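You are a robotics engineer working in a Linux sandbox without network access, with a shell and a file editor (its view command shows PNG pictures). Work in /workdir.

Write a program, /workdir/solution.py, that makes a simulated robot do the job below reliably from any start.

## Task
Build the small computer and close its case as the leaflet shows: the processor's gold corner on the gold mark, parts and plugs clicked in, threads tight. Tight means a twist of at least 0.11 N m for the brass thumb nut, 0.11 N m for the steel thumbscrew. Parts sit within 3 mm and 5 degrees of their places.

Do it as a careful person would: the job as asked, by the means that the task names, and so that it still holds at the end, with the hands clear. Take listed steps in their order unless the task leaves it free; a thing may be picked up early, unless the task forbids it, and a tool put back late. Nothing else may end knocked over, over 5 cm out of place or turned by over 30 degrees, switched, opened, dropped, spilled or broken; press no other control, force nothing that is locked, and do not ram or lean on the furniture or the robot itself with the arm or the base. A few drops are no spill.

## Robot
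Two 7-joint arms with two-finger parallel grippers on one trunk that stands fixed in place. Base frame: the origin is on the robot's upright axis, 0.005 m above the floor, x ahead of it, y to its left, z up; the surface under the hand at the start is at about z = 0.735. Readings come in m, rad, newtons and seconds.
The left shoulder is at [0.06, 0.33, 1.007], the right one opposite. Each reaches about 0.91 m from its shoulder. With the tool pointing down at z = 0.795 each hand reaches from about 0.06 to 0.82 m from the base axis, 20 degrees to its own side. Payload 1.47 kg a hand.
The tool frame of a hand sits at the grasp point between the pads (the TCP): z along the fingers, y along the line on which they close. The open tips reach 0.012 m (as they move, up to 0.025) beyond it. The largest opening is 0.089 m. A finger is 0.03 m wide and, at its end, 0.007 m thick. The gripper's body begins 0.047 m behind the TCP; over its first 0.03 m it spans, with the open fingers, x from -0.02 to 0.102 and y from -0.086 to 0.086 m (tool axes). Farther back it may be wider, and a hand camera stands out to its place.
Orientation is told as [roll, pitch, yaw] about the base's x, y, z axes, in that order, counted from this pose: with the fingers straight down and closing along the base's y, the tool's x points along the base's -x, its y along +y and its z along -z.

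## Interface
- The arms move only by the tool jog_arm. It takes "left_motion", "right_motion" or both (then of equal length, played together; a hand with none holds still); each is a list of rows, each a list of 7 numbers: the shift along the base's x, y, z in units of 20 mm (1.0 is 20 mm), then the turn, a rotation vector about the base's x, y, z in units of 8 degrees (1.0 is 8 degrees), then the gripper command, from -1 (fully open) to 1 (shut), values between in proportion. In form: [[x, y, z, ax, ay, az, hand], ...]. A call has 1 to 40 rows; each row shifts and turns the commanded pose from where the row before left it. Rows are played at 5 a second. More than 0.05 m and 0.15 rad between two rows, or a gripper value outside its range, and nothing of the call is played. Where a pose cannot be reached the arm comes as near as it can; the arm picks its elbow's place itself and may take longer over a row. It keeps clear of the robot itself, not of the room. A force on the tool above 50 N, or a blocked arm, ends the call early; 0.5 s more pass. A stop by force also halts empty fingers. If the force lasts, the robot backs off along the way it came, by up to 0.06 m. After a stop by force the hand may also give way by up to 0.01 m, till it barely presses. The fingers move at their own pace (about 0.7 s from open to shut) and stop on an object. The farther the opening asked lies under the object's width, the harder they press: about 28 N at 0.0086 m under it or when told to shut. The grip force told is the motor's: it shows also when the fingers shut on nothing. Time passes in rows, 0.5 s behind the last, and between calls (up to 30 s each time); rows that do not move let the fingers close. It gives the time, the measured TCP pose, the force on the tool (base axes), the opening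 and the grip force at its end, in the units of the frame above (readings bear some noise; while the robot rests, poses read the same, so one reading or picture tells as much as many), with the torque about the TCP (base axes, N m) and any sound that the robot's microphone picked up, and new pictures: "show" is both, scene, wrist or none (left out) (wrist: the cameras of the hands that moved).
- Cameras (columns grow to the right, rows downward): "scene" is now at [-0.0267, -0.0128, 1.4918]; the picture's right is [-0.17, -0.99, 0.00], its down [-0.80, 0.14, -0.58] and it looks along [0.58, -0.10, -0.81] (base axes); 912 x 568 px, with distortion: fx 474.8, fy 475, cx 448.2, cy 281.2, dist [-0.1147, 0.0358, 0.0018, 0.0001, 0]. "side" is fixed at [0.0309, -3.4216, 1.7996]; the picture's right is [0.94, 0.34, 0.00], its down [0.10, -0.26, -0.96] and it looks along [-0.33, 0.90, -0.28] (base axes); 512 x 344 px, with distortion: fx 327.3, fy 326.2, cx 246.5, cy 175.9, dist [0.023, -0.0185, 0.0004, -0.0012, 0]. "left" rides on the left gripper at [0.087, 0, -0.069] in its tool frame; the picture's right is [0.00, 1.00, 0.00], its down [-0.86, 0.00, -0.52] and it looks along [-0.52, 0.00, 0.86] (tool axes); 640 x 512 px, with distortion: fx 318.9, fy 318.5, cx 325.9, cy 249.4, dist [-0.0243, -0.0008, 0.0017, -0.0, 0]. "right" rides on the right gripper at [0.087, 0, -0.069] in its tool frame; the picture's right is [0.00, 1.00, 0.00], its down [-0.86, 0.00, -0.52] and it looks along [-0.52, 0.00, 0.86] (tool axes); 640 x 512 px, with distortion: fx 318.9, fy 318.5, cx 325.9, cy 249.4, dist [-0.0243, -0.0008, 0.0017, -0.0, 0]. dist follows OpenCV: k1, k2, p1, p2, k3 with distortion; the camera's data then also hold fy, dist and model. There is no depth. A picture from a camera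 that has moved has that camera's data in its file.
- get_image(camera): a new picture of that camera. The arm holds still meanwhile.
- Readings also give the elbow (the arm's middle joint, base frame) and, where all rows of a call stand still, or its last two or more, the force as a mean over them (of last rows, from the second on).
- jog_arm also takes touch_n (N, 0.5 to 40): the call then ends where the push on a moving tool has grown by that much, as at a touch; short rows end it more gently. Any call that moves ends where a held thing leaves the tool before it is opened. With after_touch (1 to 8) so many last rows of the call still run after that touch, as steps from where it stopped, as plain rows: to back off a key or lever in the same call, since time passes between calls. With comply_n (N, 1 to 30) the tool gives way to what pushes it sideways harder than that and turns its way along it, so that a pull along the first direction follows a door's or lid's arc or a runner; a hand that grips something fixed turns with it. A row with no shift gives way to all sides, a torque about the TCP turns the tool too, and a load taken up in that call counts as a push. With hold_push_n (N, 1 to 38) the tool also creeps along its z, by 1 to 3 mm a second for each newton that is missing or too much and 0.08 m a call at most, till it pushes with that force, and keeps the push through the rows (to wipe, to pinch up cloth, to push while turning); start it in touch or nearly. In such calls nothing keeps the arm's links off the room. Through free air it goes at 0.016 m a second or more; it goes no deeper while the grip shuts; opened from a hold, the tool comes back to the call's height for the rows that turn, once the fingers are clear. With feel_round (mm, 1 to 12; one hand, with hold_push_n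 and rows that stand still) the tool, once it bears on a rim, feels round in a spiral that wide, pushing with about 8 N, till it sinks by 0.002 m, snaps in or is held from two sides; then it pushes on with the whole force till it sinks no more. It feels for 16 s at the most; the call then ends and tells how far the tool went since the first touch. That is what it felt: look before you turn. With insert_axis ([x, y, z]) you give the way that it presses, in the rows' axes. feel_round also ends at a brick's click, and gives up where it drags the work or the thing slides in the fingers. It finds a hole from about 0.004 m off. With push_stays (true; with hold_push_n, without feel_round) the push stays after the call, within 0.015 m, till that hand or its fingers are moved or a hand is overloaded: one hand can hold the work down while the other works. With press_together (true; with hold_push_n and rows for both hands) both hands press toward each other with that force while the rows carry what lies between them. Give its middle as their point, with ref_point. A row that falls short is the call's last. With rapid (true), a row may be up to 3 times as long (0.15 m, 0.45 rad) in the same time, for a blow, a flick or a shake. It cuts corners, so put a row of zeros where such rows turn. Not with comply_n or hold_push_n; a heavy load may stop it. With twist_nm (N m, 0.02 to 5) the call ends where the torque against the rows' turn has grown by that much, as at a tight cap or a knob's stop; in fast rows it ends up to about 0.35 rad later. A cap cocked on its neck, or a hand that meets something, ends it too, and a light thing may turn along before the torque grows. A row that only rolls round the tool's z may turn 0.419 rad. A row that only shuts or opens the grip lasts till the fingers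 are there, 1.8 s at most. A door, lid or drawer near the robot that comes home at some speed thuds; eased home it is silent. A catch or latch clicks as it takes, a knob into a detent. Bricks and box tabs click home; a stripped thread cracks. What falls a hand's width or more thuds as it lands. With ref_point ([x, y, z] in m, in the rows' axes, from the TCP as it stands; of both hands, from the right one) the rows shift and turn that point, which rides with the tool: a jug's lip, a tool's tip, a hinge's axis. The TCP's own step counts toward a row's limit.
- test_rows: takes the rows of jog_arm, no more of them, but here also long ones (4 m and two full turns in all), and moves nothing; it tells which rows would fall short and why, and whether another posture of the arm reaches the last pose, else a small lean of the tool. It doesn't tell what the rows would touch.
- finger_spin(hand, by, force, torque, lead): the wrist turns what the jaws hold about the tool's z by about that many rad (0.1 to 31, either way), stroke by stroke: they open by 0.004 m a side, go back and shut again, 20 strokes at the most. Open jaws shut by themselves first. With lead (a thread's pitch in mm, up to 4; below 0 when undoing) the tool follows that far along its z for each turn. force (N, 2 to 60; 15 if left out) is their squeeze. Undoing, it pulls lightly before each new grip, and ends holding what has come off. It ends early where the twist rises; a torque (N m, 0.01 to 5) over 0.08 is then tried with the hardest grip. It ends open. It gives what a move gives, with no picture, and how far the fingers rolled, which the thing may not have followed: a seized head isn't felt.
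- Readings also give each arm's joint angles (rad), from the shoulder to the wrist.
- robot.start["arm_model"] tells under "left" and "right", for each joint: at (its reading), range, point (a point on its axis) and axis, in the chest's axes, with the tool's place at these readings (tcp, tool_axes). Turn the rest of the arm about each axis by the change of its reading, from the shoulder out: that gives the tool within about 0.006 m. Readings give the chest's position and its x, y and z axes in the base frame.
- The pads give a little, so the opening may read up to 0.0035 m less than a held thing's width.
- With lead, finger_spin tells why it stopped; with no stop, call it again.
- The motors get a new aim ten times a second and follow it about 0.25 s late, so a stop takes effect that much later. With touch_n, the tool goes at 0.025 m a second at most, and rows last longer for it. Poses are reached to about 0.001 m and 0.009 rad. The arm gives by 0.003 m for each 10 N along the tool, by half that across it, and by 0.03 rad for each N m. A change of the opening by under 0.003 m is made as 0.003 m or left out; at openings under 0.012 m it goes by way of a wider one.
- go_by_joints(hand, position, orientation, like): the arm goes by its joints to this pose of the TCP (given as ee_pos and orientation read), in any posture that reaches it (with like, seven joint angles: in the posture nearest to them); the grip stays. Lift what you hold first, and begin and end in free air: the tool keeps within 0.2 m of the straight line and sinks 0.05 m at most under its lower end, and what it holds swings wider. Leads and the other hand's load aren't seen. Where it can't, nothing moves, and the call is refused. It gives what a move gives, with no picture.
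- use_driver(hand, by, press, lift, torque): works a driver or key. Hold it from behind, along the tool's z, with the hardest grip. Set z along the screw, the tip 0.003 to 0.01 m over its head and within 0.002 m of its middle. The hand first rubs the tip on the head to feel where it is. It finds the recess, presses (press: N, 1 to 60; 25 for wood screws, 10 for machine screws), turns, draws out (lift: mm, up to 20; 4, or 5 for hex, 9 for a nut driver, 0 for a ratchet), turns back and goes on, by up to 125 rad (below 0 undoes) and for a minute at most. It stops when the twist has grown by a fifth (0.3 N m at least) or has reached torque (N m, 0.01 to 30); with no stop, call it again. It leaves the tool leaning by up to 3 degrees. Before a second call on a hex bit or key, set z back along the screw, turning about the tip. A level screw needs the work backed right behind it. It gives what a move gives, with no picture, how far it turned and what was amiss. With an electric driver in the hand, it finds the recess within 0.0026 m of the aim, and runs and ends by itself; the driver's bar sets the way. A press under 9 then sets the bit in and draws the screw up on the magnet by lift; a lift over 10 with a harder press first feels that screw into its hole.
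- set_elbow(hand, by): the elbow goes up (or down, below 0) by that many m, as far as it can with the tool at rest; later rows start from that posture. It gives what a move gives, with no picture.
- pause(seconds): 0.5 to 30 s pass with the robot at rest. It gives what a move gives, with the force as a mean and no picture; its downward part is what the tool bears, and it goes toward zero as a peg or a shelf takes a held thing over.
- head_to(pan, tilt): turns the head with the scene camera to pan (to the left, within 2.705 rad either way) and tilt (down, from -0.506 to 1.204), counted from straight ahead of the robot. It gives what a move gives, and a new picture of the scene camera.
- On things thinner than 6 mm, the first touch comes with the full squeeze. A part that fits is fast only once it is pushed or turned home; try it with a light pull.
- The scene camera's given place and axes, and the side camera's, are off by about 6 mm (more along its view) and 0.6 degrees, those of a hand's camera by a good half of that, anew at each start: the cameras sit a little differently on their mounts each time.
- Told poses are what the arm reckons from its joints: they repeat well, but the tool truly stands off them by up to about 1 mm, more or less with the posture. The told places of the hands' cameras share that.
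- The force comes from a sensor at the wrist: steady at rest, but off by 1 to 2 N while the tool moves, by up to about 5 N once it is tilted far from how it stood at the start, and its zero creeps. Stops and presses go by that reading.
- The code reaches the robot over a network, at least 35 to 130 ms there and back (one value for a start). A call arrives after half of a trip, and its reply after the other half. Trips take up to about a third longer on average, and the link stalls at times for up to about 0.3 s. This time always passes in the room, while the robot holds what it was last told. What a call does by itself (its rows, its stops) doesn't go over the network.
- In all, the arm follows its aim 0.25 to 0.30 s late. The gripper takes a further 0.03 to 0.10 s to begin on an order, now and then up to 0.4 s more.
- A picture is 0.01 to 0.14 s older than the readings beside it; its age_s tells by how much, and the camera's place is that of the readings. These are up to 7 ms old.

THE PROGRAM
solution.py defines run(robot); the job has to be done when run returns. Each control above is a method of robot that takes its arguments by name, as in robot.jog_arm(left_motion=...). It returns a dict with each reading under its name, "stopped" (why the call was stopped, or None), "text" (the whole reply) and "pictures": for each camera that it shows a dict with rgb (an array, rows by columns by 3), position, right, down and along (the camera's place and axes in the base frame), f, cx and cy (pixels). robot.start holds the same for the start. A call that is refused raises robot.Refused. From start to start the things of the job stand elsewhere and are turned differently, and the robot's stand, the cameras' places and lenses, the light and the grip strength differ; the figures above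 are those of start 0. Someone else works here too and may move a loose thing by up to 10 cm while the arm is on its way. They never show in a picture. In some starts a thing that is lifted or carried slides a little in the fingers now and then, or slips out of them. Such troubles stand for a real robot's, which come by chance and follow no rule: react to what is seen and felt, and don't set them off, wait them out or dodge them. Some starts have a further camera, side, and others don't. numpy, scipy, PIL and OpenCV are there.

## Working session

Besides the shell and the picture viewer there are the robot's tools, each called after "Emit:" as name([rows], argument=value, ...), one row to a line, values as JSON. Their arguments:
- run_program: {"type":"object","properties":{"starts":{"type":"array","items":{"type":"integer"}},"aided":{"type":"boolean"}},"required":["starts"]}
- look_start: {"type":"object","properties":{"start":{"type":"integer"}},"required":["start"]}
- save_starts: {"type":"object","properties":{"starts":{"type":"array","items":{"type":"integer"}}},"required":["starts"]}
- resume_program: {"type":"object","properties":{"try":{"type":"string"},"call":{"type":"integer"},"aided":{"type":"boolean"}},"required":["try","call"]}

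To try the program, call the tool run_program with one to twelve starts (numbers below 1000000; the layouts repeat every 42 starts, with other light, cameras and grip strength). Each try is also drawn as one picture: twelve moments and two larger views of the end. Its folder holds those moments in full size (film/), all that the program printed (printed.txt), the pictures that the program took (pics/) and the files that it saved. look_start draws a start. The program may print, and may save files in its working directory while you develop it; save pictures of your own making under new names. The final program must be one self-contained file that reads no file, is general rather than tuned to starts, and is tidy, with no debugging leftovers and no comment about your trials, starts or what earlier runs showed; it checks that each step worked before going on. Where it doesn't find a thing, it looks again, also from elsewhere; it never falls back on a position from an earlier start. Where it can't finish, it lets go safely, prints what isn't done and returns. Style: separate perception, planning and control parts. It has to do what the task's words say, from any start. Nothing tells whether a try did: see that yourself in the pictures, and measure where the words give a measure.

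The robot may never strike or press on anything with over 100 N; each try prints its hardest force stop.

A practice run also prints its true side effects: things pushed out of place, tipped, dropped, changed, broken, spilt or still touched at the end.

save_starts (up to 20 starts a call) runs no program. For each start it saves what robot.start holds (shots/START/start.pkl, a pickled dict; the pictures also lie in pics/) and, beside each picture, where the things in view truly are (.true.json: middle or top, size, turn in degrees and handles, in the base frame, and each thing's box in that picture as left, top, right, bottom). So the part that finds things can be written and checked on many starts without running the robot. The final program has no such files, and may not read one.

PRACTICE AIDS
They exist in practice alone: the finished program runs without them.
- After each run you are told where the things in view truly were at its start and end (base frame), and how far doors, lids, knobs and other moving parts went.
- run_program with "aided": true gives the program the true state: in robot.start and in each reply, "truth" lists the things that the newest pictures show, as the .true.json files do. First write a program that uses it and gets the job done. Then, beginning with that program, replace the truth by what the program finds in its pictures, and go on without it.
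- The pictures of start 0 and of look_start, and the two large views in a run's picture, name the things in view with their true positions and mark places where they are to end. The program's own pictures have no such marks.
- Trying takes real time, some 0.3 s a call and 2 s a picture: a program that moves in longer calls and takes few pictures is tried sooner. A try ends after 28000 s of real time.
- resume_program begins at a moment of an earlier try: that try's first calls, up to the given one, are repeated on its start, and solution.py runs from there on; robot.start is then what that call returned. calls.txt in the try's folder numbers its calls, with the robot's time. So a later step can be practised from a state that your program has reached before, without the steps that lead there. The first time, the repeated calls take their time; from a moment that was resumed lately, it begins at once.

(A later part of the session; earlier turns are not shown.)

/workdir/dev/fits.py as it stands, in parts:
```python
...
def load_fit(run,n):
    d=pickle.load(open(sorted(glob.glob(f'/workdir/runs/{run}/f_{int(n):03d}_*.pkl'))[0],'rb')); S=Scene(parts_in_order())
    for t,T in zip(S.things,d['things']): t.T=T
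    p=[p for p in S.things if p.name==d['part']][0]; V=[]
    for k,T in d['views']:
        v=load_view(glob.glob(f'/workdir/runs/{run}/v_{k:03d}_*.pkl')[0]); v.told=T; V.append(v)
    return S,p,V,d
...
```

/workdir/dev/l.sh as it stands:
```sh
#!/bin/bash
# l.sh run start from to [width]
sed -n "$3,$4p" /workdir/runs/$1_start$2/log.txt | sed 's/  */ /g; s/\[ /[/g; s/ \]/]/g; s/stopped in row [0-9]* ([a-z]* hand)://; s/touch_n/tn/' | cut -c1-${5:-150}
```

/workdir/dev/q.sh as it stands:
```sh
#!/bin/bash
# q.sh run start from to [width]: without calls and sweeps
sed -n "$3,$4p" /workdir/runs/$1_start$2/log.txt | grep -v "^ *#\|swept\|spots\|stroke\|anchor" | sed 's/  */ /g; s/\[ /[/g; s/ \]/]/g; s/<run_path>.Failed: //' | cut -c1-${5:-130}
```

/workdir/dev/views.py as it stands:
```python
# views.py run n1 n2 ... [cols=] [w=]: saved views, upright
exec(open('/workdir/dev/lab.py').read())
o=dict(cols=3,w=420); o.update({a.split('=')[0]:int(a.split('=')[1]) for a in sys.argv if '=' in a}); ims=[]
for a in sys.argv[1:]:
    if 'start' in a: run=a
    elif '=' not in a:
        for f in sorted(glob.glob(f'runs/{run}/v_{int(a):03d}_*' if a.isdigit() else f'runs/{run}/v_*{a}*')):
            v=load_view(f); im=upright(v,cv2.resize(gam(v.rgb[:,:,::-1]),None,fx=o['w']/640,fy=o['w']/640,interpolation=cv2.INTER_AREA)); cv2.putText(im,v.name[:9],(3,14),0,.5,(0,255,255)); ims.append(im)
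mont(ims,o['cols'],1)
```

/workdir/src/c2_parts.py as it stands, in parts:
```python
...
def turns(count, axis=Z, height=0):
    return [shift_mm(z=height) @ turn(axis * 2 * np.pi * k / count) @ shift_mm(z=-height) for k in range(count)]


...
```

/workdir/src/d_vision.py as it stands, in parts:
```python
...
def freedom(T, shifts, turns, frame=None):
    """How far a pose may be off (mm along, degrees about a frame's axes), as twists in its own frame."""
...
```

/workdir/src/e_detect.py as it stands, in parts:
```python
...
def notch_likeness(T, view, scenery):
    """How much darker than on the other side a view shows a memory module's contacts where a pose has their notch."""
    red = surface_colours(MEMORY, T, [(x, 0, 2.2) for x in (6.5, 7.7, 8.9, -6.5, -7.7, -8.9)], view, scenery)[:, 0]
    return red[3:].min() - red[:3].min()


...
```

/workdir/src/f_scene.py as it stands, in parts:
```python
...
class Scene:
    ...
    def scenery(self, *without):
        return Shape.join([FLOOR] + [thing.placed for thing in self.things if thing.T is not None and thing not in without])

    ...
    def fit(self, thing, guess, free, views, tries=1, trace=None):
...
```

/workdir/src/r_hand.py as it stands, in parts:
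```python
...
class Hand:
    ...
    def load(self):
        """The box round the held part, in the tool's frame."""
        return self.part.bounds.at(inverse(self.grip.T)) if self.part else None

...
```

```bash
cd /workdir && cat src/e_detect.py | sed -n '95,170p'; cat src/ee_trace.py
```

```text
        edges = [(e, field) for e, field in zip(edges, fields) if len(e.points)]
        count = int(np.ceil(30 * DEG * radius / step / 1.2))
        for angle in ((np.arange(count) + 0.5) / count - 0.5) * 30 * DEG:
            further, score = shift(*middle) @ turn(Z * angle) @ shift(*-middle), np.zeros(len(offsets))
            for e, field in edges:
                pixels = e.view.project(offsets[:, None] + apply(further, e.points)).astype(np.float32)
                across = np.arctan2(e.normal[:, 1], e.normal[:, 0]) - angle
                expected = np.c_[e.weight * np.cos(2 * across), e.weight * np.sin(2 * across),
                                 e.inward * np.cos(across), e.inward * np.sin(across)].astype(np.float32)
                score += cv2.remap(field, pixels, None, cv2.INTER_LINEAR).reshape(len(offsets), -1) @ expected.ravel()
            score /= 20 + sum(e.weight.sum() for e, _ in edges)
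            T = further @ turned @ guess
            if trace:
                score *= 1 + trace.presence(T, offsets[:, None])
            if score.max() > best[0]:
                best = score.max(), shift(*offsets[score.argmax()]) @ T
    return sweep(shape, best[1], 0.025, 15, views, scenery) if reach > 0.08 else best


def fan_likeness(T, view, scenery):
    """How well a view shows the fan's four struts and its seven twisted blades where a pose has them."""
    eye = apply(inverse(T), view.eye) / MM - 30 * Z
    side = np.sign(eye[0])
    angle, radius = np.meshgrid(np.linspace(0, 2 * np.pi, 112, endpoint=False), np.arange(14.5, 27, 1.5))
    face = np.dstack([np.full_like(angle, 12.5 * side), radius * np.cos(angle), radius * np.sin(angle)])
    points = apply(T, (face + 30 * Z) * MM)
    solid = Shape.join([FAN.at(T), scenery, view.blinds]).cast(view.eye, unit(points - view.eye).reshape(-1, 3))[1].reshape(angle.shape)
    seen = (solid > 0) & (solid < len(FAN)) & view.shows(view.project(points))
    x, y, z = (eye + np.multiply.outer((np.linspace(-9, 7.5, 12) - eye[0]) / (12.5 * side - eye[0]), face - eye)).transpose(3, 1, 2, 0)
    out = np.hypot(y, z) - 20
    clear = seen & (out.min(2) > -7) & (np.abs(face[..., 1:]).min(2) > 3.5)
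    if clear.sum() < 50:
        return 0.0
    red, _, blue = np.log(view.sample(view.project(points)) + 15).transpose(2, 0, 1)
    struts = np.mean(((red - ndimage.uniform_filter1d(red, 16, axis=1, mode="wrap") - 0.3) * seen)[:, ::28]) * side
    swirl = np.unwrap(np.arctan2(z, y)) / DEG - 1.4 - (2.37 - 0.059 * out + 0.024 * x) * x + (1.11 + 0.168 * out) * out
    on_blade = np.any((np.diff(swirl // (360 / 7)) != 0) & (out[..., 1:] < 7.2), 2)[clear]
    tint = (blue - red)[clear] - (blue - red)[clear].mean()
    return unit(eye)[0] ** 2 * (struts + on_blade @ np.tanh(tint / (tint.std() + 0.01)) / seen.size)


def surface_colours(shape, T, places, view, scenery):
    """The logarithms of the colours at some places (mm) on a shape, weighted by nearness; zeros unless the view shows them all."""
    points = apply(T, np.array(places) * MM)
    depth, pixels = np.linalg.norm(points - view.eye, axis=1), view.project(points)
    free = Shape.join([shape.at(T), scenery, view.blinds]).cast(view.eye, unit(points - view.eye))[0] > depth - 0.002
    return np.log(view.sample(pixels[None])[0] + 15) / depth.mean() if np.all(free & view.shows(pixels)) else 0 * points


def gold_likeness(T, view, scenery):
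    """How much yellower than the rest of the processor's lid a view is where a pose has its gold corner."""
    red, green, blue = surface_colours(PROCESSOR, T, [(-16, 16, 4.8), (-13, 16, 4.8), (-16, 13, 4.8), (0, 15, 4.8)], view, scenery).T
    yellow = (red + green) / 2 - blue
    return max(0, yellow[:3].mean() - yellow[3] - 0.4)


def notch_likeness(T, view, scenery):
    """How much darker than on the other side a view shows a memory module's contacts where a pose has their notch."""
    red = surface_colours(MEMORY, T, [(x, 0, 2.2) for x in (6.5, 7.7, 8.9, -6.5, -7.7, -8.9)], view, scenery)[:, 0]
    return red[3:].min() - red[:3].min()


def fin_likeness(T, view, scenery):
    """How many more of the heat sink's edges than by chance a view shows where a pose has them."""
    fit = fit_shape(HEAT_SINK, T, freedom(T, 0.5, 0.5), [view], scenery, 3, 0)
    return fit.count * (fit.support - 0.28)


MARKINGS = {FAN: (FAN_TURNS, fan_likeness), PROCESSOR: (turns(4), gold_likeness), MEMORY: (turns(2), notch_likeness),
            HEAT_SINK: ([face @ side for face in turns(2, X, 9.85) for side in turns(4)[:2]], fin_likeness)}
def changes(view, earlier, level, alike):
    """How clearly (0 to 1) each pixel differs from an earlier view from the same station; mere shade counts only as far as `alike`."""
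    points = view.eye * (1, 1, 0) + [(x, y, level) for x in (-0.15, 0.15) for y in (-0.2, 0.2)]
    warp = cv2.findHomography(earlier.project(points), view.project(points))[0]
    old = cv2.warpPerspective(earlier.rgb, warp, view.rgb.shape[1::-1], borderMode=cv2.BORDER_REPLICATE)
    new, old = (np.log(cv2.GaussianBlur(rgb.astype(np.float32), (0, 0), 0.8) + 30) for rgb in (view.rgb, old))
    old += np.median(new - old, (0, 1))
    apart = cv2.medianBlur(new - np.clip(new, cv2.erode(old, None), cv2.dilate(old, None)), 3)
    shade = apart @ LUMA
    return 1 - np.exp(-np.sum((apart - shade[..., None]) ** 2, 2) / 0.06 ** 2 - (0.2 + alike) * (shade / 0.18) ** 2)


class Trace:
    """For each cell of the space over the bench: how much the changes in the views speak for (1) or against (-1) a lost part there."""
    CELL, LAYERS = 0.003, 55

    def __init__(self, part, former, pairs, bench, scenery):
        self.part, self.points = part, part.shape.inner_points(60)[0]
        corners = bench.corners()
        self.origin = np.r_[corners.min(0)[:2], corners[:, 2].max()]
        tops = np.zeros(self.cells(corners).max(0)[:2], np.float32)
        for cells in sorted(self.cells(scenery.corners()).reshape(-1, 8, 3), key=lambda cells: cells[:, 2].max()):
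            cv2.fillConvexPoly(tops, cv2.convexHull(cells[:, 1::-1].astype(np.int32)), float(cells[:, 2].max()))
        self.ground = self.origin[2] + self.CELL * cv2.erode(tops, np.ones((5, 5)))
        middles = self.origin + self.CELL * (np.dstack([*np.indices(tops.shape), 0 * tops]) + 0.5)
        self.volume, count = np.zeros((*tops.shape, self.LAYERS), np.float32), np.zeros((*tops.shape, self.LAYERS), np.uint8)
        for view, old in pairs:
            alike = kinship(view.rgb, part.shape).clip(0, 1)
            changed = changes(view, old, self.origin[2], alike)
            present = np.where(silhouette(view, part.shape.at(former)), np.maximum(1 - changed, 0.6 * alike), changed)
            hidden = silhouette(view, Shape.join([view.blinds, old.blinds]))[::3, ::3]
            for layer in reversed(range(self.LAYERS)):
                pixels = view.project(middles + layer * self.CELL * Z)
                shown = np.nonzero(view.shows(pixels))
                columns, rows = pixels[shown].round().astype(int).T
                seen, solid = ~hidden[rows // 3, columns // 3], tops[shown] > layer
                self.volume[(*shown, layer)] += seen * (2 * present[rows, columns] - 1)
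                count[(*shown, layer)] += seen
                hidden[rows[solid] // 3, columns[solid] // 3] = True
        self.volume /= count + np.float32(0.5)

    def cells(self, points):
        return ((points - self.origin) / self.CELL).astype(int)

    def look_up(self, table, points):
        return table.flat[np.ravel_multi_index(np.moveaxis(self.cells(points), -1, 0)[:table.ndim], table.shape, "clip")]

    def presence(self, T, offset=0):
        """How well the part fills the trace at a pose and an offset from it; either may be an array of them."""
        return self.look_up(self.volume, apply(T, self.points) + offset).mean(-1)

    def spots(self):
        """The places on the bench over which the trace is strongest."""
        blur = 0.5 * np.median(self.part.bounds.half) / self.CELL
        strength = functools.reduce(np.maximum, (cv2.GaussianBlur(layer.T.clip(0, 1) ** 2, (0, 0), blur) for layer in self.volume.T))
        is_peak = (strength == ndimage.maximum_filter(strength, int(2.5 * self.part.size / self.CELL))) & (strength > 0.02 + 0.4 * strength.max())
        cells = np.argwhere(is_peak)[np.argsort(-strength[is_peak])[:3]]
        log("  trace", [(((self.origin[:2] + self.CELL * cell) * 1e3).astype(int).tolist(), round(float(strength[tuple(cell)]), 2)) for cell in cells])  #DEV
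        return [self.origin + self.CELL * np.r_[cell + 0.5, 0] for cell in cells]

    def placement(self, spot, attitude, play):
        """How well the part fills the trace near a spot, on or over the ground and within some play of an attitude, and its pose then."""
        random, corners = np.random.default_rng(0), self.part.shape[self.part.shape.hard].corners()
        spreads, best = np.r_[0.4 * self.part.size * np.ones(2), 0.02, play, play, np.pi], np.r_[spot[:2], np.zeros(4)][None]
        for share, count in ((1, 1000), (0.3, 400), (0.1, 200)):
            options = np.vstack([best, np.repeat(best, count // len(best), 0) + share * spreads * random.normal(size=(count, 6))])
            poses = np.tile(np.eye(4), (len(options), 1, 1))
            poses[:, :3, :3], poses[:, :2, 3] = Rotation.from_euler("xyz", options[:, 3:]).as_matrix(), options[:, :2]
            poses, hover = poses @ attitude, options[:, 2].clip(0, None)
            points = apply(poses, self.points)
            foot = np.max(self.look_up(self.ground, points) - points[..., 2], 1) + points[..., 2].min(1)
            poses[:, 2, 3] += foot + hover - apply(poses, corners)[..., 2].min(1)
            scores = self.presence(poses) - 2 * hover
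            best, spreads[5] = options[np.argsort(-scores)[:10]], 0.5
        T = poses[scores.argmax()]
        return scores.max() * np.linalg.det(np.cov(apply(T, self.points)[:, :2].T)) ** 0.25, T

    def flat_poses(self):
        """Poses in which the part may lie: on each of its faces at each spot."""
        return [self.placement(spot, T, 0)[1] for spot in self.spots for T in self.part.rests]

    def tipped_poses(self):
        """The likeliest poses among all that the part can take."""
        options = [self.placement(spot, T, 10 * DEG) for T in self.part.rests + self.part.leanings() for spot in self.spots]
        return [T for _, T in sorted(options, key=lambda option: -option[0])[:16]]
```

```bash
cd /workdir && sed -n 440,560p runs/021_start29/log.txt | grep -o "^ *#[0-9]*" | tr -d ' \n'; echo; ls runs/021_start29 | grep "^v_.*right-mem" | cut -c3-7 | tr '\n' ' '
```

```text
#391#392#393#395#396#398#400#402#404#406#408#410#412#414#416#417#418#420#421#422#424#426#428#430#432#434#436#438#440#442#443#444#446#447#448#449#451#452#453#454#455#456#457#458#459#461#462#463#464#465#466#467#468#469#470#471#472#475#478#479#480#481#482#483#484#485#486#487
302_l 304_l 306_l 308_l 312_l 316_l 318_l 320_l 322_l 325_l 327_l 338_l 340_l 342_l 344_l 346_l 348_l 350_l 352_l 354_l 356_l 358_l 360_l 362_l 364_l 366_l 368_l 370_l 372_l 374_l 376_l 378_l 380_l 382_l 384_l 386_l 388_l 390_l 394_l 397_l 399_l 401_l 403_l 405_l 407_l 409_l 411_l 413_l 415_l 419_l 423_l 425_l 427_l 429_l 431_l 433_l 435_l 437_l 439_l 441_l 445_l 450_l 460_r 473_r 474_l 476_r 477_l 496_l 497_r 507_l 509_l 511_l 513_l 515_l 517_l 519_l 521_l 523_l 525_l 529_l 540_l 541_r 543_l 544_r 565_l 566_r 578_l 579_r 599_l 600_r 603_l 604_r 625_l 627_l 629_l 631_l 633_l 635_l 637_l 639_l 641_l 643_l 647_l 657_l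 658_r 674_l 675_r 678_l 
```

```bash
cd /workdir && OMP_NUM_THREADS=1 python dev/views.py 021_start29 437 441 445 460 476 477 cols=3 w=500
```

```text
(no output)
```

View /tmp/m.png

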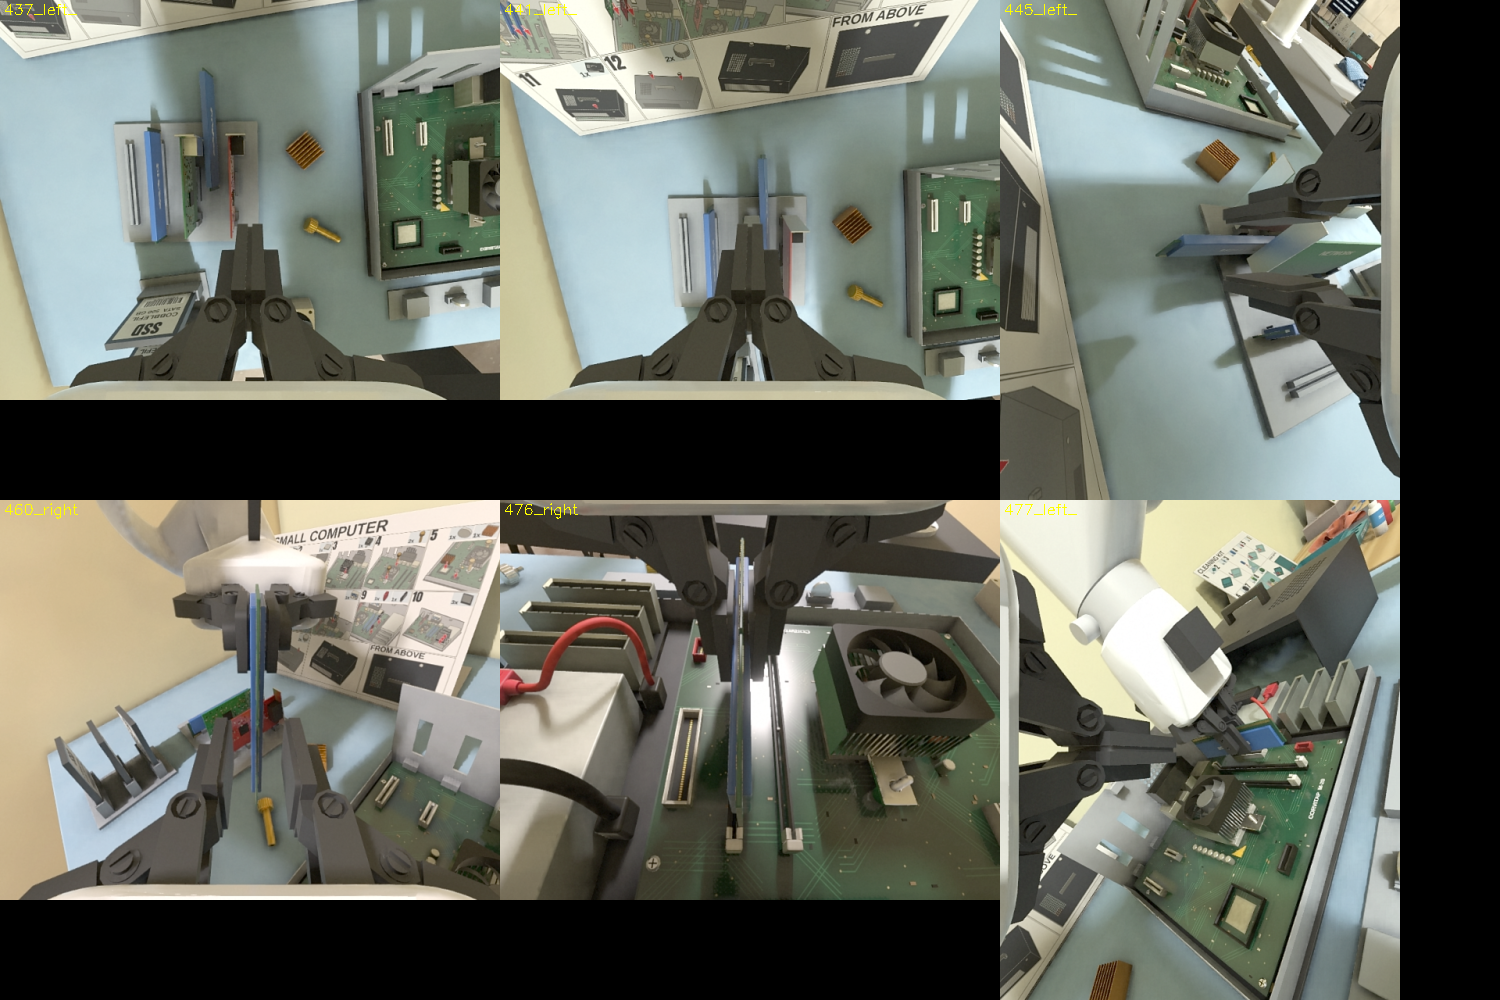

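```bash
cd /workdir && cat dev/fits.py; cat dev/devlog.py; sed -n '/^def colour_agreement/,/^def /p' src/e_detect.py src/d_vision.py | head -30; sed -n '/^class Fit/,/^def /p' src/d_vision.py
```

```text
# usage: fits.py run n1 n2 ... [size=..] [cols=..] ; overlays of noted fits
exec(open('/workdir/dev/lab.py').read())
def load_fit(run,n):
    d=pickle.load(open(sorted(glob.glob(f'/workdir/runs/{run}/f_{int(n):03d}_*.pkl'))[0],'rb')); S=Scene(parts_in_order())
    for t,T in zip(S.things,d['things']): t.T=T
    p=[p for p in S.things if p.name==d['part']][0]; V=[]
    for k,T in d['views']:
        v=load_view(glob.glob(f'/workdir/runs/{run}/v_{k:03d}_*.pkl')[0]); v.told=T; V.append(v)
    return S,p,V,d
if __name__=='__main__' and sys.argv[0].endswith('fits.py'):
    o=dict(size=300,cols=4,pad=25,dots=1); o.update({a.split('=')[0]:int(a.split('=')[1]) for a in sys.argv if '=' in a}); ims=[]
    for a in sys.argv[1:]:
        if 'start' in a: run=a
        elif '=' not in a:
          for n in ([a] if a.isdigit() else sorted({int(os.path.basename(f).split('_')[1]) for f in glob.glob(f'/workdir/runs/{run}/f_*{a}*.pkl')})):
            S,p,V,d=load_fit(run,n)
            for v in V:
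                px=v.project(p.bounds.at(d['T']).corners()); lo=np.maximum(px.min(0)-o['pad'],0).astype(int); hi=np.minimum(px.max(0)+o['pad'],(640,512)).astype(int)
                ims.append(overlay(v,p.shape.at(d['T']),S.scenery(p),crop=(*lo,*hi),size=o['size'],dots=o['dots']))
    mont(ims,o['cols'],1)
import pickle, time, traceback, os
cv2.setNumThreads(1)
LOG=open('log.txt','w')
np.set_printoptions(precision=2,suppress=True,linewidth=200,legacy='1.25')
def log(*a): print(*a,file=LOG,flush=True)
NCALL=[0]; TAG=['survey']
PLAIN=('time','stopped','text','pictures','short','truth','chest position','chest axes','head pan, tilt')
def pp(T): return np.r_[T[:3,3]*1e3,Rotation.from_matrix(T[:3,:3]).as_euler('xyz',degrees=True)].round(1)
def tw(A,B): return (twist_between(A,B)*np.repeat((1e3,1/DEG),3)).round(2)
def log_call(hand,control,aim,arguments,reply):
    NCALL[0]+=1
    extra={k:v for k,v in reply.items() if k not in PLAIN and not k.startswith(('left_','right_','stopped','stops so')) and 'joints allow' not in k}
    opts={k:v for k,v in arguments.items() if k not in('hand','position','orientation','like','insert_axis') and 'motion' not in k}
    if 'like' in arguments and np.abs(hand.joints-arguments['like']).max()>0.12: extra['UNLIKE']=(hand.joints-arguments['like']).round(2).tolist()
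    log('      #%d t=%.1f'%(NCALL[0],reply['time']),hand.side[0].upper(),control[:3],opts or '','p',(hand.T[:3,3]*1e3).round(1),'err',None if aim is None else ((hand.T-aim)[:3,3]*1e3).round(1),'F',hand.force.round(1),'w %.1f'%(hand.width*1e3),(reply['stopped'] or '').replace('the force on the tool changed by as much as was asked','TOUCH').split('; the commanded')[0],extra or '')
def save_view(v,hand):
    NCALL[0]+=1; v.n=NCALL[0]
    pickle.dump(dict(touch=None,rgb=v.rgb,told=v.told,K=v.K,dist=v.dist,tool=hand.T,width=hand.width,side=hand.side,q=hand.joints,tag=TAG[0],blinds=[getattr(v.blinds,n) for n in Shape.FIELDS]),open('v_%03d_%s_%s.pkl'%(NCALL[0],hand.side,TAG[0]),'wb'))
def note_fit(scene,part,fit,views):
    if views: pickle.dump(dict(part=part.name,guess=part.T,T=fit.T,views=[(v.n,v.T) for v in views],things=[t.T for t in scene.things]),open('f_%03d_%s%s.pkl'%(NCALL[0],TAG[0],'' if isinstance(part,Part) else '_holder'),'wb'))
def note_trace(B,part,pairs,views):
    pickle.dump(dict(part=part.name,former=B.overview.T,pairs=[(a.n,b.n) for a,b in pairs],views=[v.n for v in views],things=[(t.T,getattr(t,'home',None),getattr(t,'seated',0),t.misses) for t in B.scene.things]),open('t_%03d_%s.pkl'%(NCALL[0],TAG[0]),'wb'))
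def colour_agreement(placed, views, scenery):
    """How well the pictures show a placed shape's colours where it should be in sight."""
    points, solids = placed.inner_points(80)
    agreement = [np.zeros(1)]
    for view in views:
        index, pixels = Shape.join([placed, scenery, view.blinds]).cast(view.eye, unit(points - view.eye))[1], view.project(points)
        seen = view.shows(pixels) & (index >= 0) & (index < len(placed))
        if seen.any():
            agreement.append(likeness(view.sample(pixels[None, seen])[0], placed.colour[index[seen]]))
    return np.concatenate(agreement).mean()


def clearest_views(views, placed, scenery, count=4):
class Fit:
    """A fitted pose; support is the share of the expected edges that the pictures show in place."""
    T: np.ndarray
    support: float = 0.0
    count: int = 0
    covariance: np.ndarray = None
    colour: float = 0.0
    presence: float = 0.0
    doubts: int = 0

    @property
    def merit(self):
        return self.support * (0.3 + self.colour) * (1 + 0.7 * self.presence) * min(1, self.count / 80) * 0.85 ** self.doubts


def search_edges(edges, T, free, tries):
```

```bash
cd /workdir && ls runs | sed 's/_start.*//' | uniq -c | tr '\n' ' '; du -sh runs; cat > /tmp/t_ram.py <<'EOF'
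import sys; sys.argv=['x']
exec(open('/workdir/dev/fits.py').read())
log=lambda *a:None
ways=[f@s for f in turns(2,X,17) for s in turns(2)]
for f in sorted(glob.glob('runs/02[01]_start*/f_*memory-module.pkl')+glob.glob('runs/018_start*/f_*memory-module.pkl')):
    run=f.split('/')[1]; n=int(os.path.basename(f).split('_')[1]); d=pickle.load(open(f,'rb'))
    if len(d['views'])!=2: continue
    try: S,p,V,d=load_fit(run,n)
    except IndexError: continue
    T=d['T']; h=(T[2,3]-S.level)*1e3
    if h<35: continue
    sc=S.scenery(p); out=[]
    for w in ways:
        U=T@w; fit=S.fit(p,U,freedom(U,(2,.4,2),(.5,2,.5)),V,2)
        out.append('%.2f/%.2f/%4.1f'%(fit.support,fit.colour,sum(notch_likeness(fit.T,v,sc) for v in V)))
    print(run[:3],run[9:],n,*out,flush=True)
EOF
OMP_NUM_THREADS=1 python /tmp/t_ram.py
```

```text
      1 002       1 003       3 004       1 005       4 006       1 007       8 008       1 009       1 010       2 011       4 012       1 013       4 014       5 015      10 016       6 017      10 018       3 019      12 020      12 021 12G	runs
018 22 530 0.79/0.55/ 0.8 0.79/0.59/-0.8 0.41/0.43/ 0.0 0.42/0.40/ 0.0
018 22 573 0.78/0.59/ 2.4 0.78/0.61/-2.4 0.48/0.46/ 0.0 0.48/0.43/ 0.0
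018 23 567 0.66/0.40/ 0.0 0.66/0.36/ 0.0 0.37/0.28/ 0.0 0.36/0.28/ 0.0
018 23 612 0.66/0.39/ 0.0 0.66/0.36/ 0.0 0.33/0.27/ 0.0 0.33/0.27/ 0.0
018 24 617 0.66/0.38/ 0.7 0.66/0.37/-0.7 0.29/0.28/ 0.0 0.39/0.32/ 0.0
018 24 665 0.70/0.36/ 2.7 0.70/0.36/-2.7 0.43/0.28/ 0.0 0.43/0.29/ 0.0
018 25 497 0.68/0.43/ 2.3 0.68/0.40/-2.3 0.36/0.33/ 0.0 0.34/0.33/ 0.0
018 25 539 0.70/0.42/ 3.1 0.69/0.40/-3.1 0.42/0.33/ 0.0 0.40/0.34/ 0.0
018 27 524 0.66/0.42/ 2.3 0.66/0.38/-2.3 0.34/0.34/ 0.0 0.32/0.34/ 0.0
018 27 569 0.70/0.42/ 3.1 0.70/0.39/-3.1 0.39/0.34/ 0.0 0.39/0.35/ 0.0
018 28 477 0.75/0.55/ 1.4 0.75/0.57/-1.4 0.34/0.34/ 0.0 0.33/0.34/ 0.0
018 28 519 0.75/0.53/ 2.2 0.75/0.55/-2.2 0.37/0.35/ 0.0 0.38/0.35/ 0.0
018 30 592 0.61/0.31/ 0.6 0.61/0.26/-0.6 0.39/0.19/ 0.0 0.36/0.18/ 0.0
018 30 595 0.58/0.30/ 1.4 0.58/0.25/-1.4 0.41/0.19/ 0.0 0.40/0.17/ 0.0
018 30 640 0.61/0.34/ 1.3 0.61/0.30/-1.3 0.36/0.21/ 0.0 0.36/0.24/ 0.0
018 31 657 0.57/0.36/ 1.8 0.57/0.33/-1.8 0.35/0.28/ 0.0 0.35/0.28/ 0.0
018 31 698 0.72/0.37/ 2.6 0.72/0.35/-2.6 0.46/0.28/ 0.0 0.47/0.28/ 0.0
020 23 202 0.64/0.41/ 1.3 0.64/0.38/-1.3 0.34/0.29/ 0.0 0.34/0.29/ 0.0
020 25 41 0.66/0.37/ 1.4 0.66/0.34/-1.4 0.32/0.29/ 0.0 0.35/0.28/ 0.0
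020 28 47 0.70/0.39/ 0.0 0.70/0.38/ 0.0 0.39/0.32/ 0.0 0.36/0.32/ 0.0
020 28 97 0.74/0.38/ 0.0 0.74/0.38/ 0.0 0.45/0.35/ 0.0 0.44/0.32/ 0.0
020 28 100 0.76/0.34/ 0.0 0.76/0.32/ 0.0 0.45/0.33/ 0.0 0.45/0.31/ 0.0
021 0 59 0.73/0.25/-2.0 0.73/0.25/ 2.0 0.36/0.19/ 0.0 0.36/0.21/-0.0
021 0 121 0.71/0.38/ 2.4 0.71/0.38/-2.4 0.41/0.27/ 0.0 0.41/0.31/ 0.0
021 0 229 0.75/0.33/-0.5 0.76/0.32/ 0.5 0.36/0.29/ 0.0 0.42/0.25/ 0.0
021 12 433 0.62/0.41/ 2.2 0.62/0.39/-2.2 0.38/0.30/ 0.0 0.37/0.30/ 0.0
021 12 436 0.66/0.43/ 1.3 0.66/0.41/-1.3 0.34/0.35/ 0.0 0.34/0.34/ 0.0
021 17 279 0.64/0.40/ 1.4 0.64/0.39/-1.4 0.30/0.30/ 0.0 0.35/0.31/ 0.0
021 29 474 0.52/0.34/ 0.0 0.52/0.36/ 0.0 0.58/0.39/ 0.0 0.58/0.37/ 0.0
021 29 477 0.58/0.36/ 0.0 0.59/0.39/ 0.0 0.62/0.39/ 0.0 0.62/0.38/ 0.0
021 29 541 0.59/0.30/ 0.4 0.59/0.31/-0.4 0.54/0.29/ 0.0 0.59/0.30/ 0.0
021 29 544 0.61/0.28/-0.3 0.61/0.30/ 0.3 0.67/0.31/ 0.0 0.65/0.29/ 0.0
021 29 579 0.57/0.27/ 0.0 0.57/0.28/ 0.0 0.61/0.27/ 0.0 0.61/0.26/ 0.0
021 29 658 0.53/0.27/-0.3 0.53/0.27/ 0.3 0.67/0.27/ 0.0 0.68/0.27/ 0.0
021 3 956 0.73/0.40/ 0.0 0.73/0.36/ 0.0 0.35/0.28/ 0.0 0.39/0.29/ 0.0
021 3 959 0.71/0.35/ 0.0 0.71/0.31/ 0.0 0.41/0.26/ 0.0 0.28/0.25/ 0.0
```

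```bash
cd /workdir && dev/q.sh 021 29 60 135 175 | head -30; echo; dev/l.sh 021 19 4 68 175 | grep -v "swept\| go_"; cat dev/tr.py | head -30
```

```text
DROP processor [360.6 234.3 830.4 179.8 14.2 -173.2]
FAILED it slipped out of the fingers
 trace [([371, 241], 0.39)]
search processor (1.04 s0.70 c0.88 p0.37 n491 [366. 240. 746.]) (0.27 s0.64 c0.03 p0.40 n305 [367. 239. 748.])
search processor (1.18 s0.74 c0.89 p0.47 n559 [366. 240. 746.]) (1.09 s0.74 c0.88 p0.35 n545 [366. 240. 747.]) (0.27 s0.65 c0.03 p0.35 n293 [365. 240. 744.])
 settle processor 0.75 0.75 [0.06 -0.02 0.02 -0.02 -0. 0.04] [0.19 -0.04 -0.25 -0.16 0.26 -0.02]
 orient processor [0. 0. 0. 9.19]
FAILED the fingers have no room to take the processor
 trace [([371, 241], 0.41)]
search processor (0.91 s0.68 c0.87 p0.49 n367 [367. 240. 744.]) (0.19 s0.47 c0.05 p0.52 n172 [369. 240. 740.])
search processor (0.98 s0.76 c0.89 p0.40 n564 [366. 240. 746.]) (0.95 s0.75 c0.86 p0.41 n496 [366. 240. 746.]) (0.57 s0.46 c0.83 p0.42 n369 [367. 240. 744.])
 settle processor 0.76 0.77 [-0.04 -0. 0.01 -0.01 -0. -0.02] [-0.13 0.04 -0.14 0.22 0.07 -0.08]
 orient processor [0. 9.26 0. 0.]
FAILED the fingers have no room to take the processor
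 trace [([371, 238], 0.39)]
search processor (0.75 s0.71 c0.86 p0.35 n518 [366. 240. 746.]) (0.27 s0.61 c0.04 p0.42 n290 [367. 240. 748.])
search processor (0.80 s0.76 c0.85 p0.37 n552 [366. 240. 747.]) (0.75 s0.72 c0.86 p0.36 n550 [366. 240. 747.]) (0.28 s0.63 c0.03 p0.45 n305 [367. 240. 748.])
 settle processor 0.76 0.76 [-0.01 -0.01 -0. -0. 0.03 0.05] [-0.02 -0.02 -0.06 0.19 0.12 0.05]
 orient processor [0. 0. 9.11 0.]
 pick left 8 cost 12.31 width 40.0 open 57.9 [365.4 239.8 765.3 -179.8 0. -172.1]
 follow processor near 0.78 far 0.78 c 0.65 n 250 moved [0.26 0.28 0.87 0.35 -1.09 -0.08]
 follow processor near 0.85 far 0.85 c 0.40 n 252 moved [-1.11 -0.06 1.42 0.07 -0.48 0.21]
 set aside [647.1 373.3 767.8 180. 0. 0.]
REFUSED left go_by_joints [-0.53 0.23 0.93 2.24 2.85 -0.76 0.73] {'hand': array('left', dtype='<U4'), 'position': array([0.59, 0.26, 1.16]), 'orientation': array([0.9 , -0.05,
REFUSED left go_by_joints [-0.53 0.23 0.93 2.24 2.85 -0.76 0.73] {'hand': array('left', dtype='<U4'), 'position': array([0.62, 0.31, 1.03]), 'orientation': array([0.74, -0.72,
REFUSED left go_by_joints [-0.5 0.08 0.8 2.21 2.38 -0.42 0.71] {'hand': array('left', dtype='<U4'), 'position': array([0.62, 0.31, 1.03]), 'orientation': array([0.74, -0.72, -
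REFUSED left go_by_joints [-0.5 -0.06 0.7 2.18 1.95 -0.09 0.64] {'hand': array('left', dtype='<U4'), 'position': array([0.59, 0.26, 1.16]), 'orientation': array([0.9 , -0.05, 
REFUSED left go_by_joints [-0.5 -0.06 0.7 2.18 1.95 -0.09 0.64] {'hand': array('left', dtype='<U4'), 'position': array([0.64, 0.28, 1.13]), 'orientation': array([1.04, -0.44, 

PART rear thumb nut cpu 0
 pick left 5 cost 3.67 width 8.0 open 25.9 [200.6 14.9 757.7 180. -7.3 30.2]
 #3 t=12.4 L jog p [399.6 339.6 1130.1] err [-0.4 -0.4 0.1] F [0.1 0. -0.1] w 0.0 
 #13 t=25.5 L jog p [203. 203.8 1081.8] err [0.2 0.2 -0.2] F [-0.1 0. 0.2] w 26.1 
 follow rear thumb nut near 0.72 far 0.71 c 0.67 n 130 moved [0.01 -0.7 -0.09 0. -0.01 0.31]
 #16 t=28.5 L jog p [196.7 12.2 792.3] err [-0.1 0.3 0.] F [-0.2 -0.1 0.1] w 26.1 
 #17 t=31.1 L jog {'tn': 6} p [199.8 14.5 757.4] err [-0.8 0.3 -0.2] F [-0.1 -0.3 0.1] w 26.1 
 #18 t=32.4 L jog p [201.1 14.3 757.7] err [0.5 0.1 0.1] F [0.1 -0.2 0.6] w 8.6 
 #19 t=34.0 L jog {'tn': 14} p [200.5 14.3 787.] err [-0.1 0.1 -0.6] F [0.4 -0.3 0.1] w 0.0  the held thing left the tool 
FAILED <run_path>.Failed: it slipped out of the fingers
 #20 t=35.1 L jog p [199.9 14.3 827.3] err [-0.6 0. 0.3] F [-0.1 -0.1 0.3] w 0.0 {'heard': 'thud, thud'}
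 trace [([216, 37], 0.19)]
search rear thumb nut (0.01 s0.05 c0.07 p-0.40 n224 [213. 36. 737.])
search rear thumb nut (0.03 s0.12 c0.13 p-0.54 n218 [210. 20. 737.]) (0.02 s0.07 c0.07 p-0.29 n214 [211. 38. 737.])
 spots [([303, 164], 0.31), ([300, 197], 0.31), ([303, 44], 0.26), ([426, 180], 0.21), ([449, 318], 0.21), ([282, 155], 0.17), ([244, -75], 0.16), ([387, 168], 0.15), ([304, -
search rear thumb nut (0.19 s0.46 c0.27 p0.00 n57 [261. 155. 737.]) (0.10 s0.24 c0.11 p0.00 n133 [306. 57. 737.])
search rear thumb nut (0.22 s0.38 c0.27 p0.00 n124 [268. 140. 754.]) (0.15 s0.35 c0.17 p0.00 n72 [408. 182. 754.]) (0.10 s0.24 c0.12 p0.00 n90 [303. 64. 754.])
search rear thumb nut (0.18 s0.42 c0.13 p0.00 n123 [264. 151. 743.]) (0.16 s0.36 c0.15 p0.00 n87 [255. 153. 750.]) (0.12 s0.27 c0.14 p0.00 n130 [289. 153. 747.])
search rear thumb nut (0.23 s0.42 c0.24 p0.00 n110 [259. 146. 751.]) (0.18 s0.43 c0.13 p0.00 n103 [266. 153. 742.]) (0.03 s0.53 c0.09 p0.00 n26 [250. 171. 744.])
 #55 t=94.3 R jog p [399.8 -430.1 1130.2] err [-0.2 -0.2 0.2] F [-0.3 -0.3 -0.3] w 0.0 
 spots [([236, 218], 0.26), ([303, 167], 0.25), ([303, 44], 0.25), ([647, 232], 0.23), ([570, 94], 0.23), ([650, 280], 0.23), ([668, 229], 0.23), ([612, 94], 0.21), ([645, 91]
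search rear thumb nut (0.11 s0.27 c0.11 p0.00 n189 [306. 58. 737.])
search rear thumb nut (0.09 s0.23 c0.11 p0.00 n94 [302. 64. 754.]) (0.04 s0.23 c0.12 p0.00 n84 [233. 198. 754.]) (0.03 s0.22 c0.09 p0.00 n65 [279. 207. 754.])
FAILED <run_path>.Failed: the rear thumb nut was not found
exec(open('/workdir/dev/lab.py').read()); exec(open('/workdir/dev/fake.py').read())
note_fit=note_trace=lambda *a:None
def traces(run,tag=''): return sorted(glob.glob(f'/workdir/runs/{run}/t_*{tag}*.pkl'),key=lambda f:int(f.split('/t_')[1].split('_')[0]))
def load_trace(f):
    """builder in the state of a trace dump"""
    global log
    d=pickle.load(open(f,'rb')); D=os.path.dirname(f); i=int(D.split('start')[1]); M=pickle.load(open(D+'/cal.pkl','rb'))[0]
    keep,log=log,lambda *a:None; B,S,P,_=state(i); log=keep
    for t,(T,home,seated,misses) in zip(S.things,d['things']):
        t.T,t.misses=T,misses
        if isinstance(t,Part): t.home,t.seated=home,seated
    p=next(p for p in S.parts if p.name==d['part']); lv=functools.lru_cache(None)(lambda n:load_view(glob.glob(f'{D}/v_{n:03d}_*')[0],M))
    V=[lv(n) for n in d['views']]; pairs=[(lv(a),lv(b)) for a,b in d['pairs']]
    return B,S,p,V,pairs,d['former']
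def truth(f,V):
    out={}
    for v in V:
        u=os.path.dirname(f)+'/u_%03d.pkl'%v.n
        if os.path.exists(u):
            t=pickle.load(open(u,'rb')); out.update({str(x.get('middle')):x for x in (t if isinstance(t,list) else sum(t.values(),[]))})
    return list(out.values())
def crop(v,point,half,S=None,sc=None,size=300):
    c=v.project(np.array(point)); r=int(half*v.K[0,0]/np.linalg.norm(v.eye-point)); x,y=np.clip(c,r,(640-r,512-r)).astype(int)
    return overlay(v,S or TRAY.at(shift(z=-5)),sc or FLOOR,crop=(x-r,y-r,x+r,y+r),size=size,dots=S is not None)
if __name__=='__main__' and sys.argv[0].endswith('tr.py'):
    ims=[]; o=dict(a.split('=') for a in sys.argv[1:] if '=' in a); k=int(o.get('k',2))
    for a in (a for a in sys.argv[2:] if '=' not in a):
        s,tag,n=a.split(':'); f=traces(f'{sys.argv[1]}_start{s}',tag)[int(n)]; B,S,p,V,pairs,former=load_trace(f)
        log=(lambda *a:print(*a)) if 'v' in o else lambda *a:None
        tr=Trace(p,former,pairs,S.bench.placed,S.scenery(p)); m=S.find(p,V,tr); print(a,'merit %.2f'%m,(p.centre*1e3).round(),pp(p.T)[3:],'home' if p.home else '')
```

```bash
cd /workdir && OMP_NUM_THREADS=1 python dev/tr.py 021 2:left-mem:-1 13:left-mem:-1 8:rear-disk:-1 13:middle-disk:-1 17:cell:-1 29:proc:1 13:network:1 k=2 size=330 cols=4
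```

```text
2:left-mem:-1 merit 0.68 [671. 313. 779.] [100.1   0.8  10.1] 
13:left-mem:-1 merit 0.83 [532. 505. 760.] [120.2   0.1  13.1] 
8:rear-disk:-1 merit 0.51 [804. 321. 753.] [-81.7  77.6 -94.6] 
13:middle-disk:-1 merit 0.74 [290. 359. 752.] [-158.    89.1   66. ] 
17:cell:-1 merit 1.38 [321.  37. 736.] [ -98.4   79.8 -112.6] 
29:proc:1 merit 1.18 [366. 240. 746.] [-28.5  -0.3 -82.3] 
13:network:1 merit 0.11 [532. 467. 790.] [ 0.   0.  13.2] home
```

View /tmp/m.png

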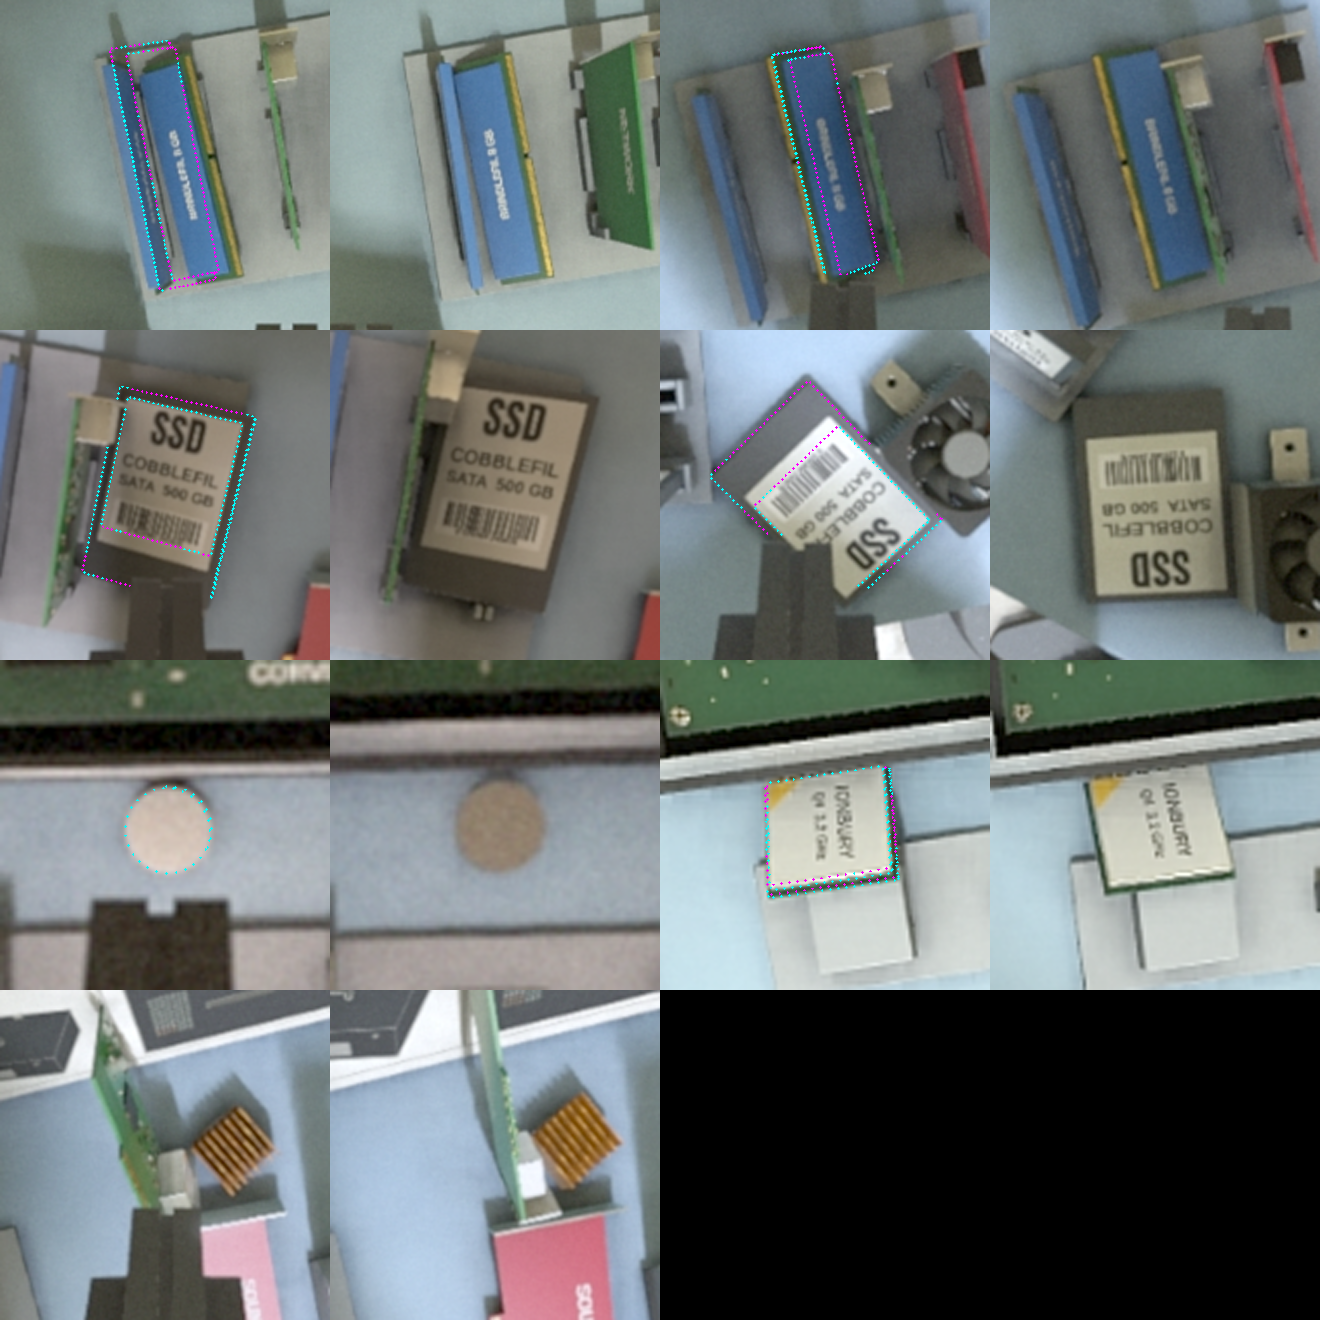

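```bash
cd /workdir && grep -n "def card_shape" -A8 src/c1_shapes.py | cut -c1-200; for s in 8 13 29; do sed -n '/PART sound/,/PART [nfd]/p' runs/021_start$s/log.txt | grep "pick\|set aside\|hand over" | head -7 | sed 's/  */ /g'; echo; done; OMP_NUM_THREADS=1 python dev/tr.py 021 8:sound:1 13:sound:1 13:sound:2 29:sound:1 k=2 size=330 cols=4
```

```text
55:def card_shape(colour, port_colour, tab):
56-    return Shape.of(box((-51.5, 50.6), 1.6, (8.5, 64.3), colour), box(span(-2, tab), 1.6, (0, 8.5), BRASS, sharp=False),
57-                    box((50.6, 51.6), (-16, 2), (8, 76), STEEL), box((32.6, 50.6), (-13.8, -0.8), (16, 56), port_colour),
58-                    box(span(-13.5, 16.2), (-2.3, -0.8), span(38, 16), BLACK))
59-
60-
61-def fan_shape():
62-    """The case fan, upright, with the struts of its hub toward +x."""
63-    face = spot(0, 0, 12.5, 56.6, (40, 65, 100)) + rod(0, 0, (12.5, 12.6), 25.2, WHITE, hard=False)
 pick left 2 cost 2.11 width 1.6 open 19.5 [ 789.5 308.1 822.2 -180. -14. -9.8]
 pick left 2 cost 2.11 width 1.6 open 19.5 [ 789.5 319.8 822.2 -180. -14. -10.4]
 pick left 2 cost 14.09 width 64.3 open 82.2 [ 817.8 277.3 771.1 -171.8 -13.9 -8.8]
 set aside [ 709.1 230.4 773.2 -172. -12.4 -8.6]
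 pick left 2 cost 11.65 width 64.3 open 82.2 [ 702.7 234.3 758.5 -179.5 -0. -6.9]
 set aside [ 709.1 230.4 761.6 -179.6 1.3 -7. ]
 pick left 2 cost 12.08 width 64.3 open 82.2 [710.5 231.2 761.2 179.2 0. -6.5]

 pick left 1 cost 0.14 width 1.6 open 19.5 [ 537.9 432.2 824.6 -180. 0. 13.2]
 pick left 2 cost 11.82 width 64.3 open 82.2 [ 557.5 407.3 774. -176.9 0. 9.9]
 set aside [ 567.8 325. 774.9 -176.8 0. 10.4]
 pick left 2 cost 12.18 width 64.3 open 82.2 [566. 325.9 770. 178.8 0. 10.4]
 set aside [567.8 325. 771.2 178.8 -0. 10.4]
 pick left 2 cost 12.17 width 64.3 open 82.2 [568.3 325.8 770.6 178.9 0. 10.2]
 set aside [567.8 325. 771.9 178.9 0. 10.4]

 pick left 1 cost 0.15 width 1.6 open 19.5 [ 501. 471.6 813. -180. -0. 0.8]
 pick left 2 cost 12.59 width 64.3 open 82.2 [ 503.9 455. 762.1 -175.7 0. -9.4]
 set aside [645. 372.6 758.9 180. 0. 0. ]
 pick left 2 cost 12.61 width 64.3 open 82.2 [ 663.4 372.4 755.5 179.8 0. -178.2]
 set aside [ 645. 372.6 757.4 179.8 -0. -178.2]
 pick left 2 cost 12.52 width 64.3 open 82.2 [631.1 372.9 759.4 178.8 0. 2.1]
 pick left 2 cost 12.48 width 64.3 open 82.2 [628.8 374.5 759.9 178.5 0. 4.6]

8:sound:1 merit 1.18 [704. 228. 740.] [ 90.5 -10.   -7. ] 
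13:sound:1 merit 0.74 [569. 320. 747.] [88.8 -8.2 10.6] 
13:sound:2 merit 0.81 [571. 320. 748.] [88.9 -9.9 10.4] 
29:sound:1 merit 1.25 [653. 366. 737.] [90.2 -9.5  1.8] 
```

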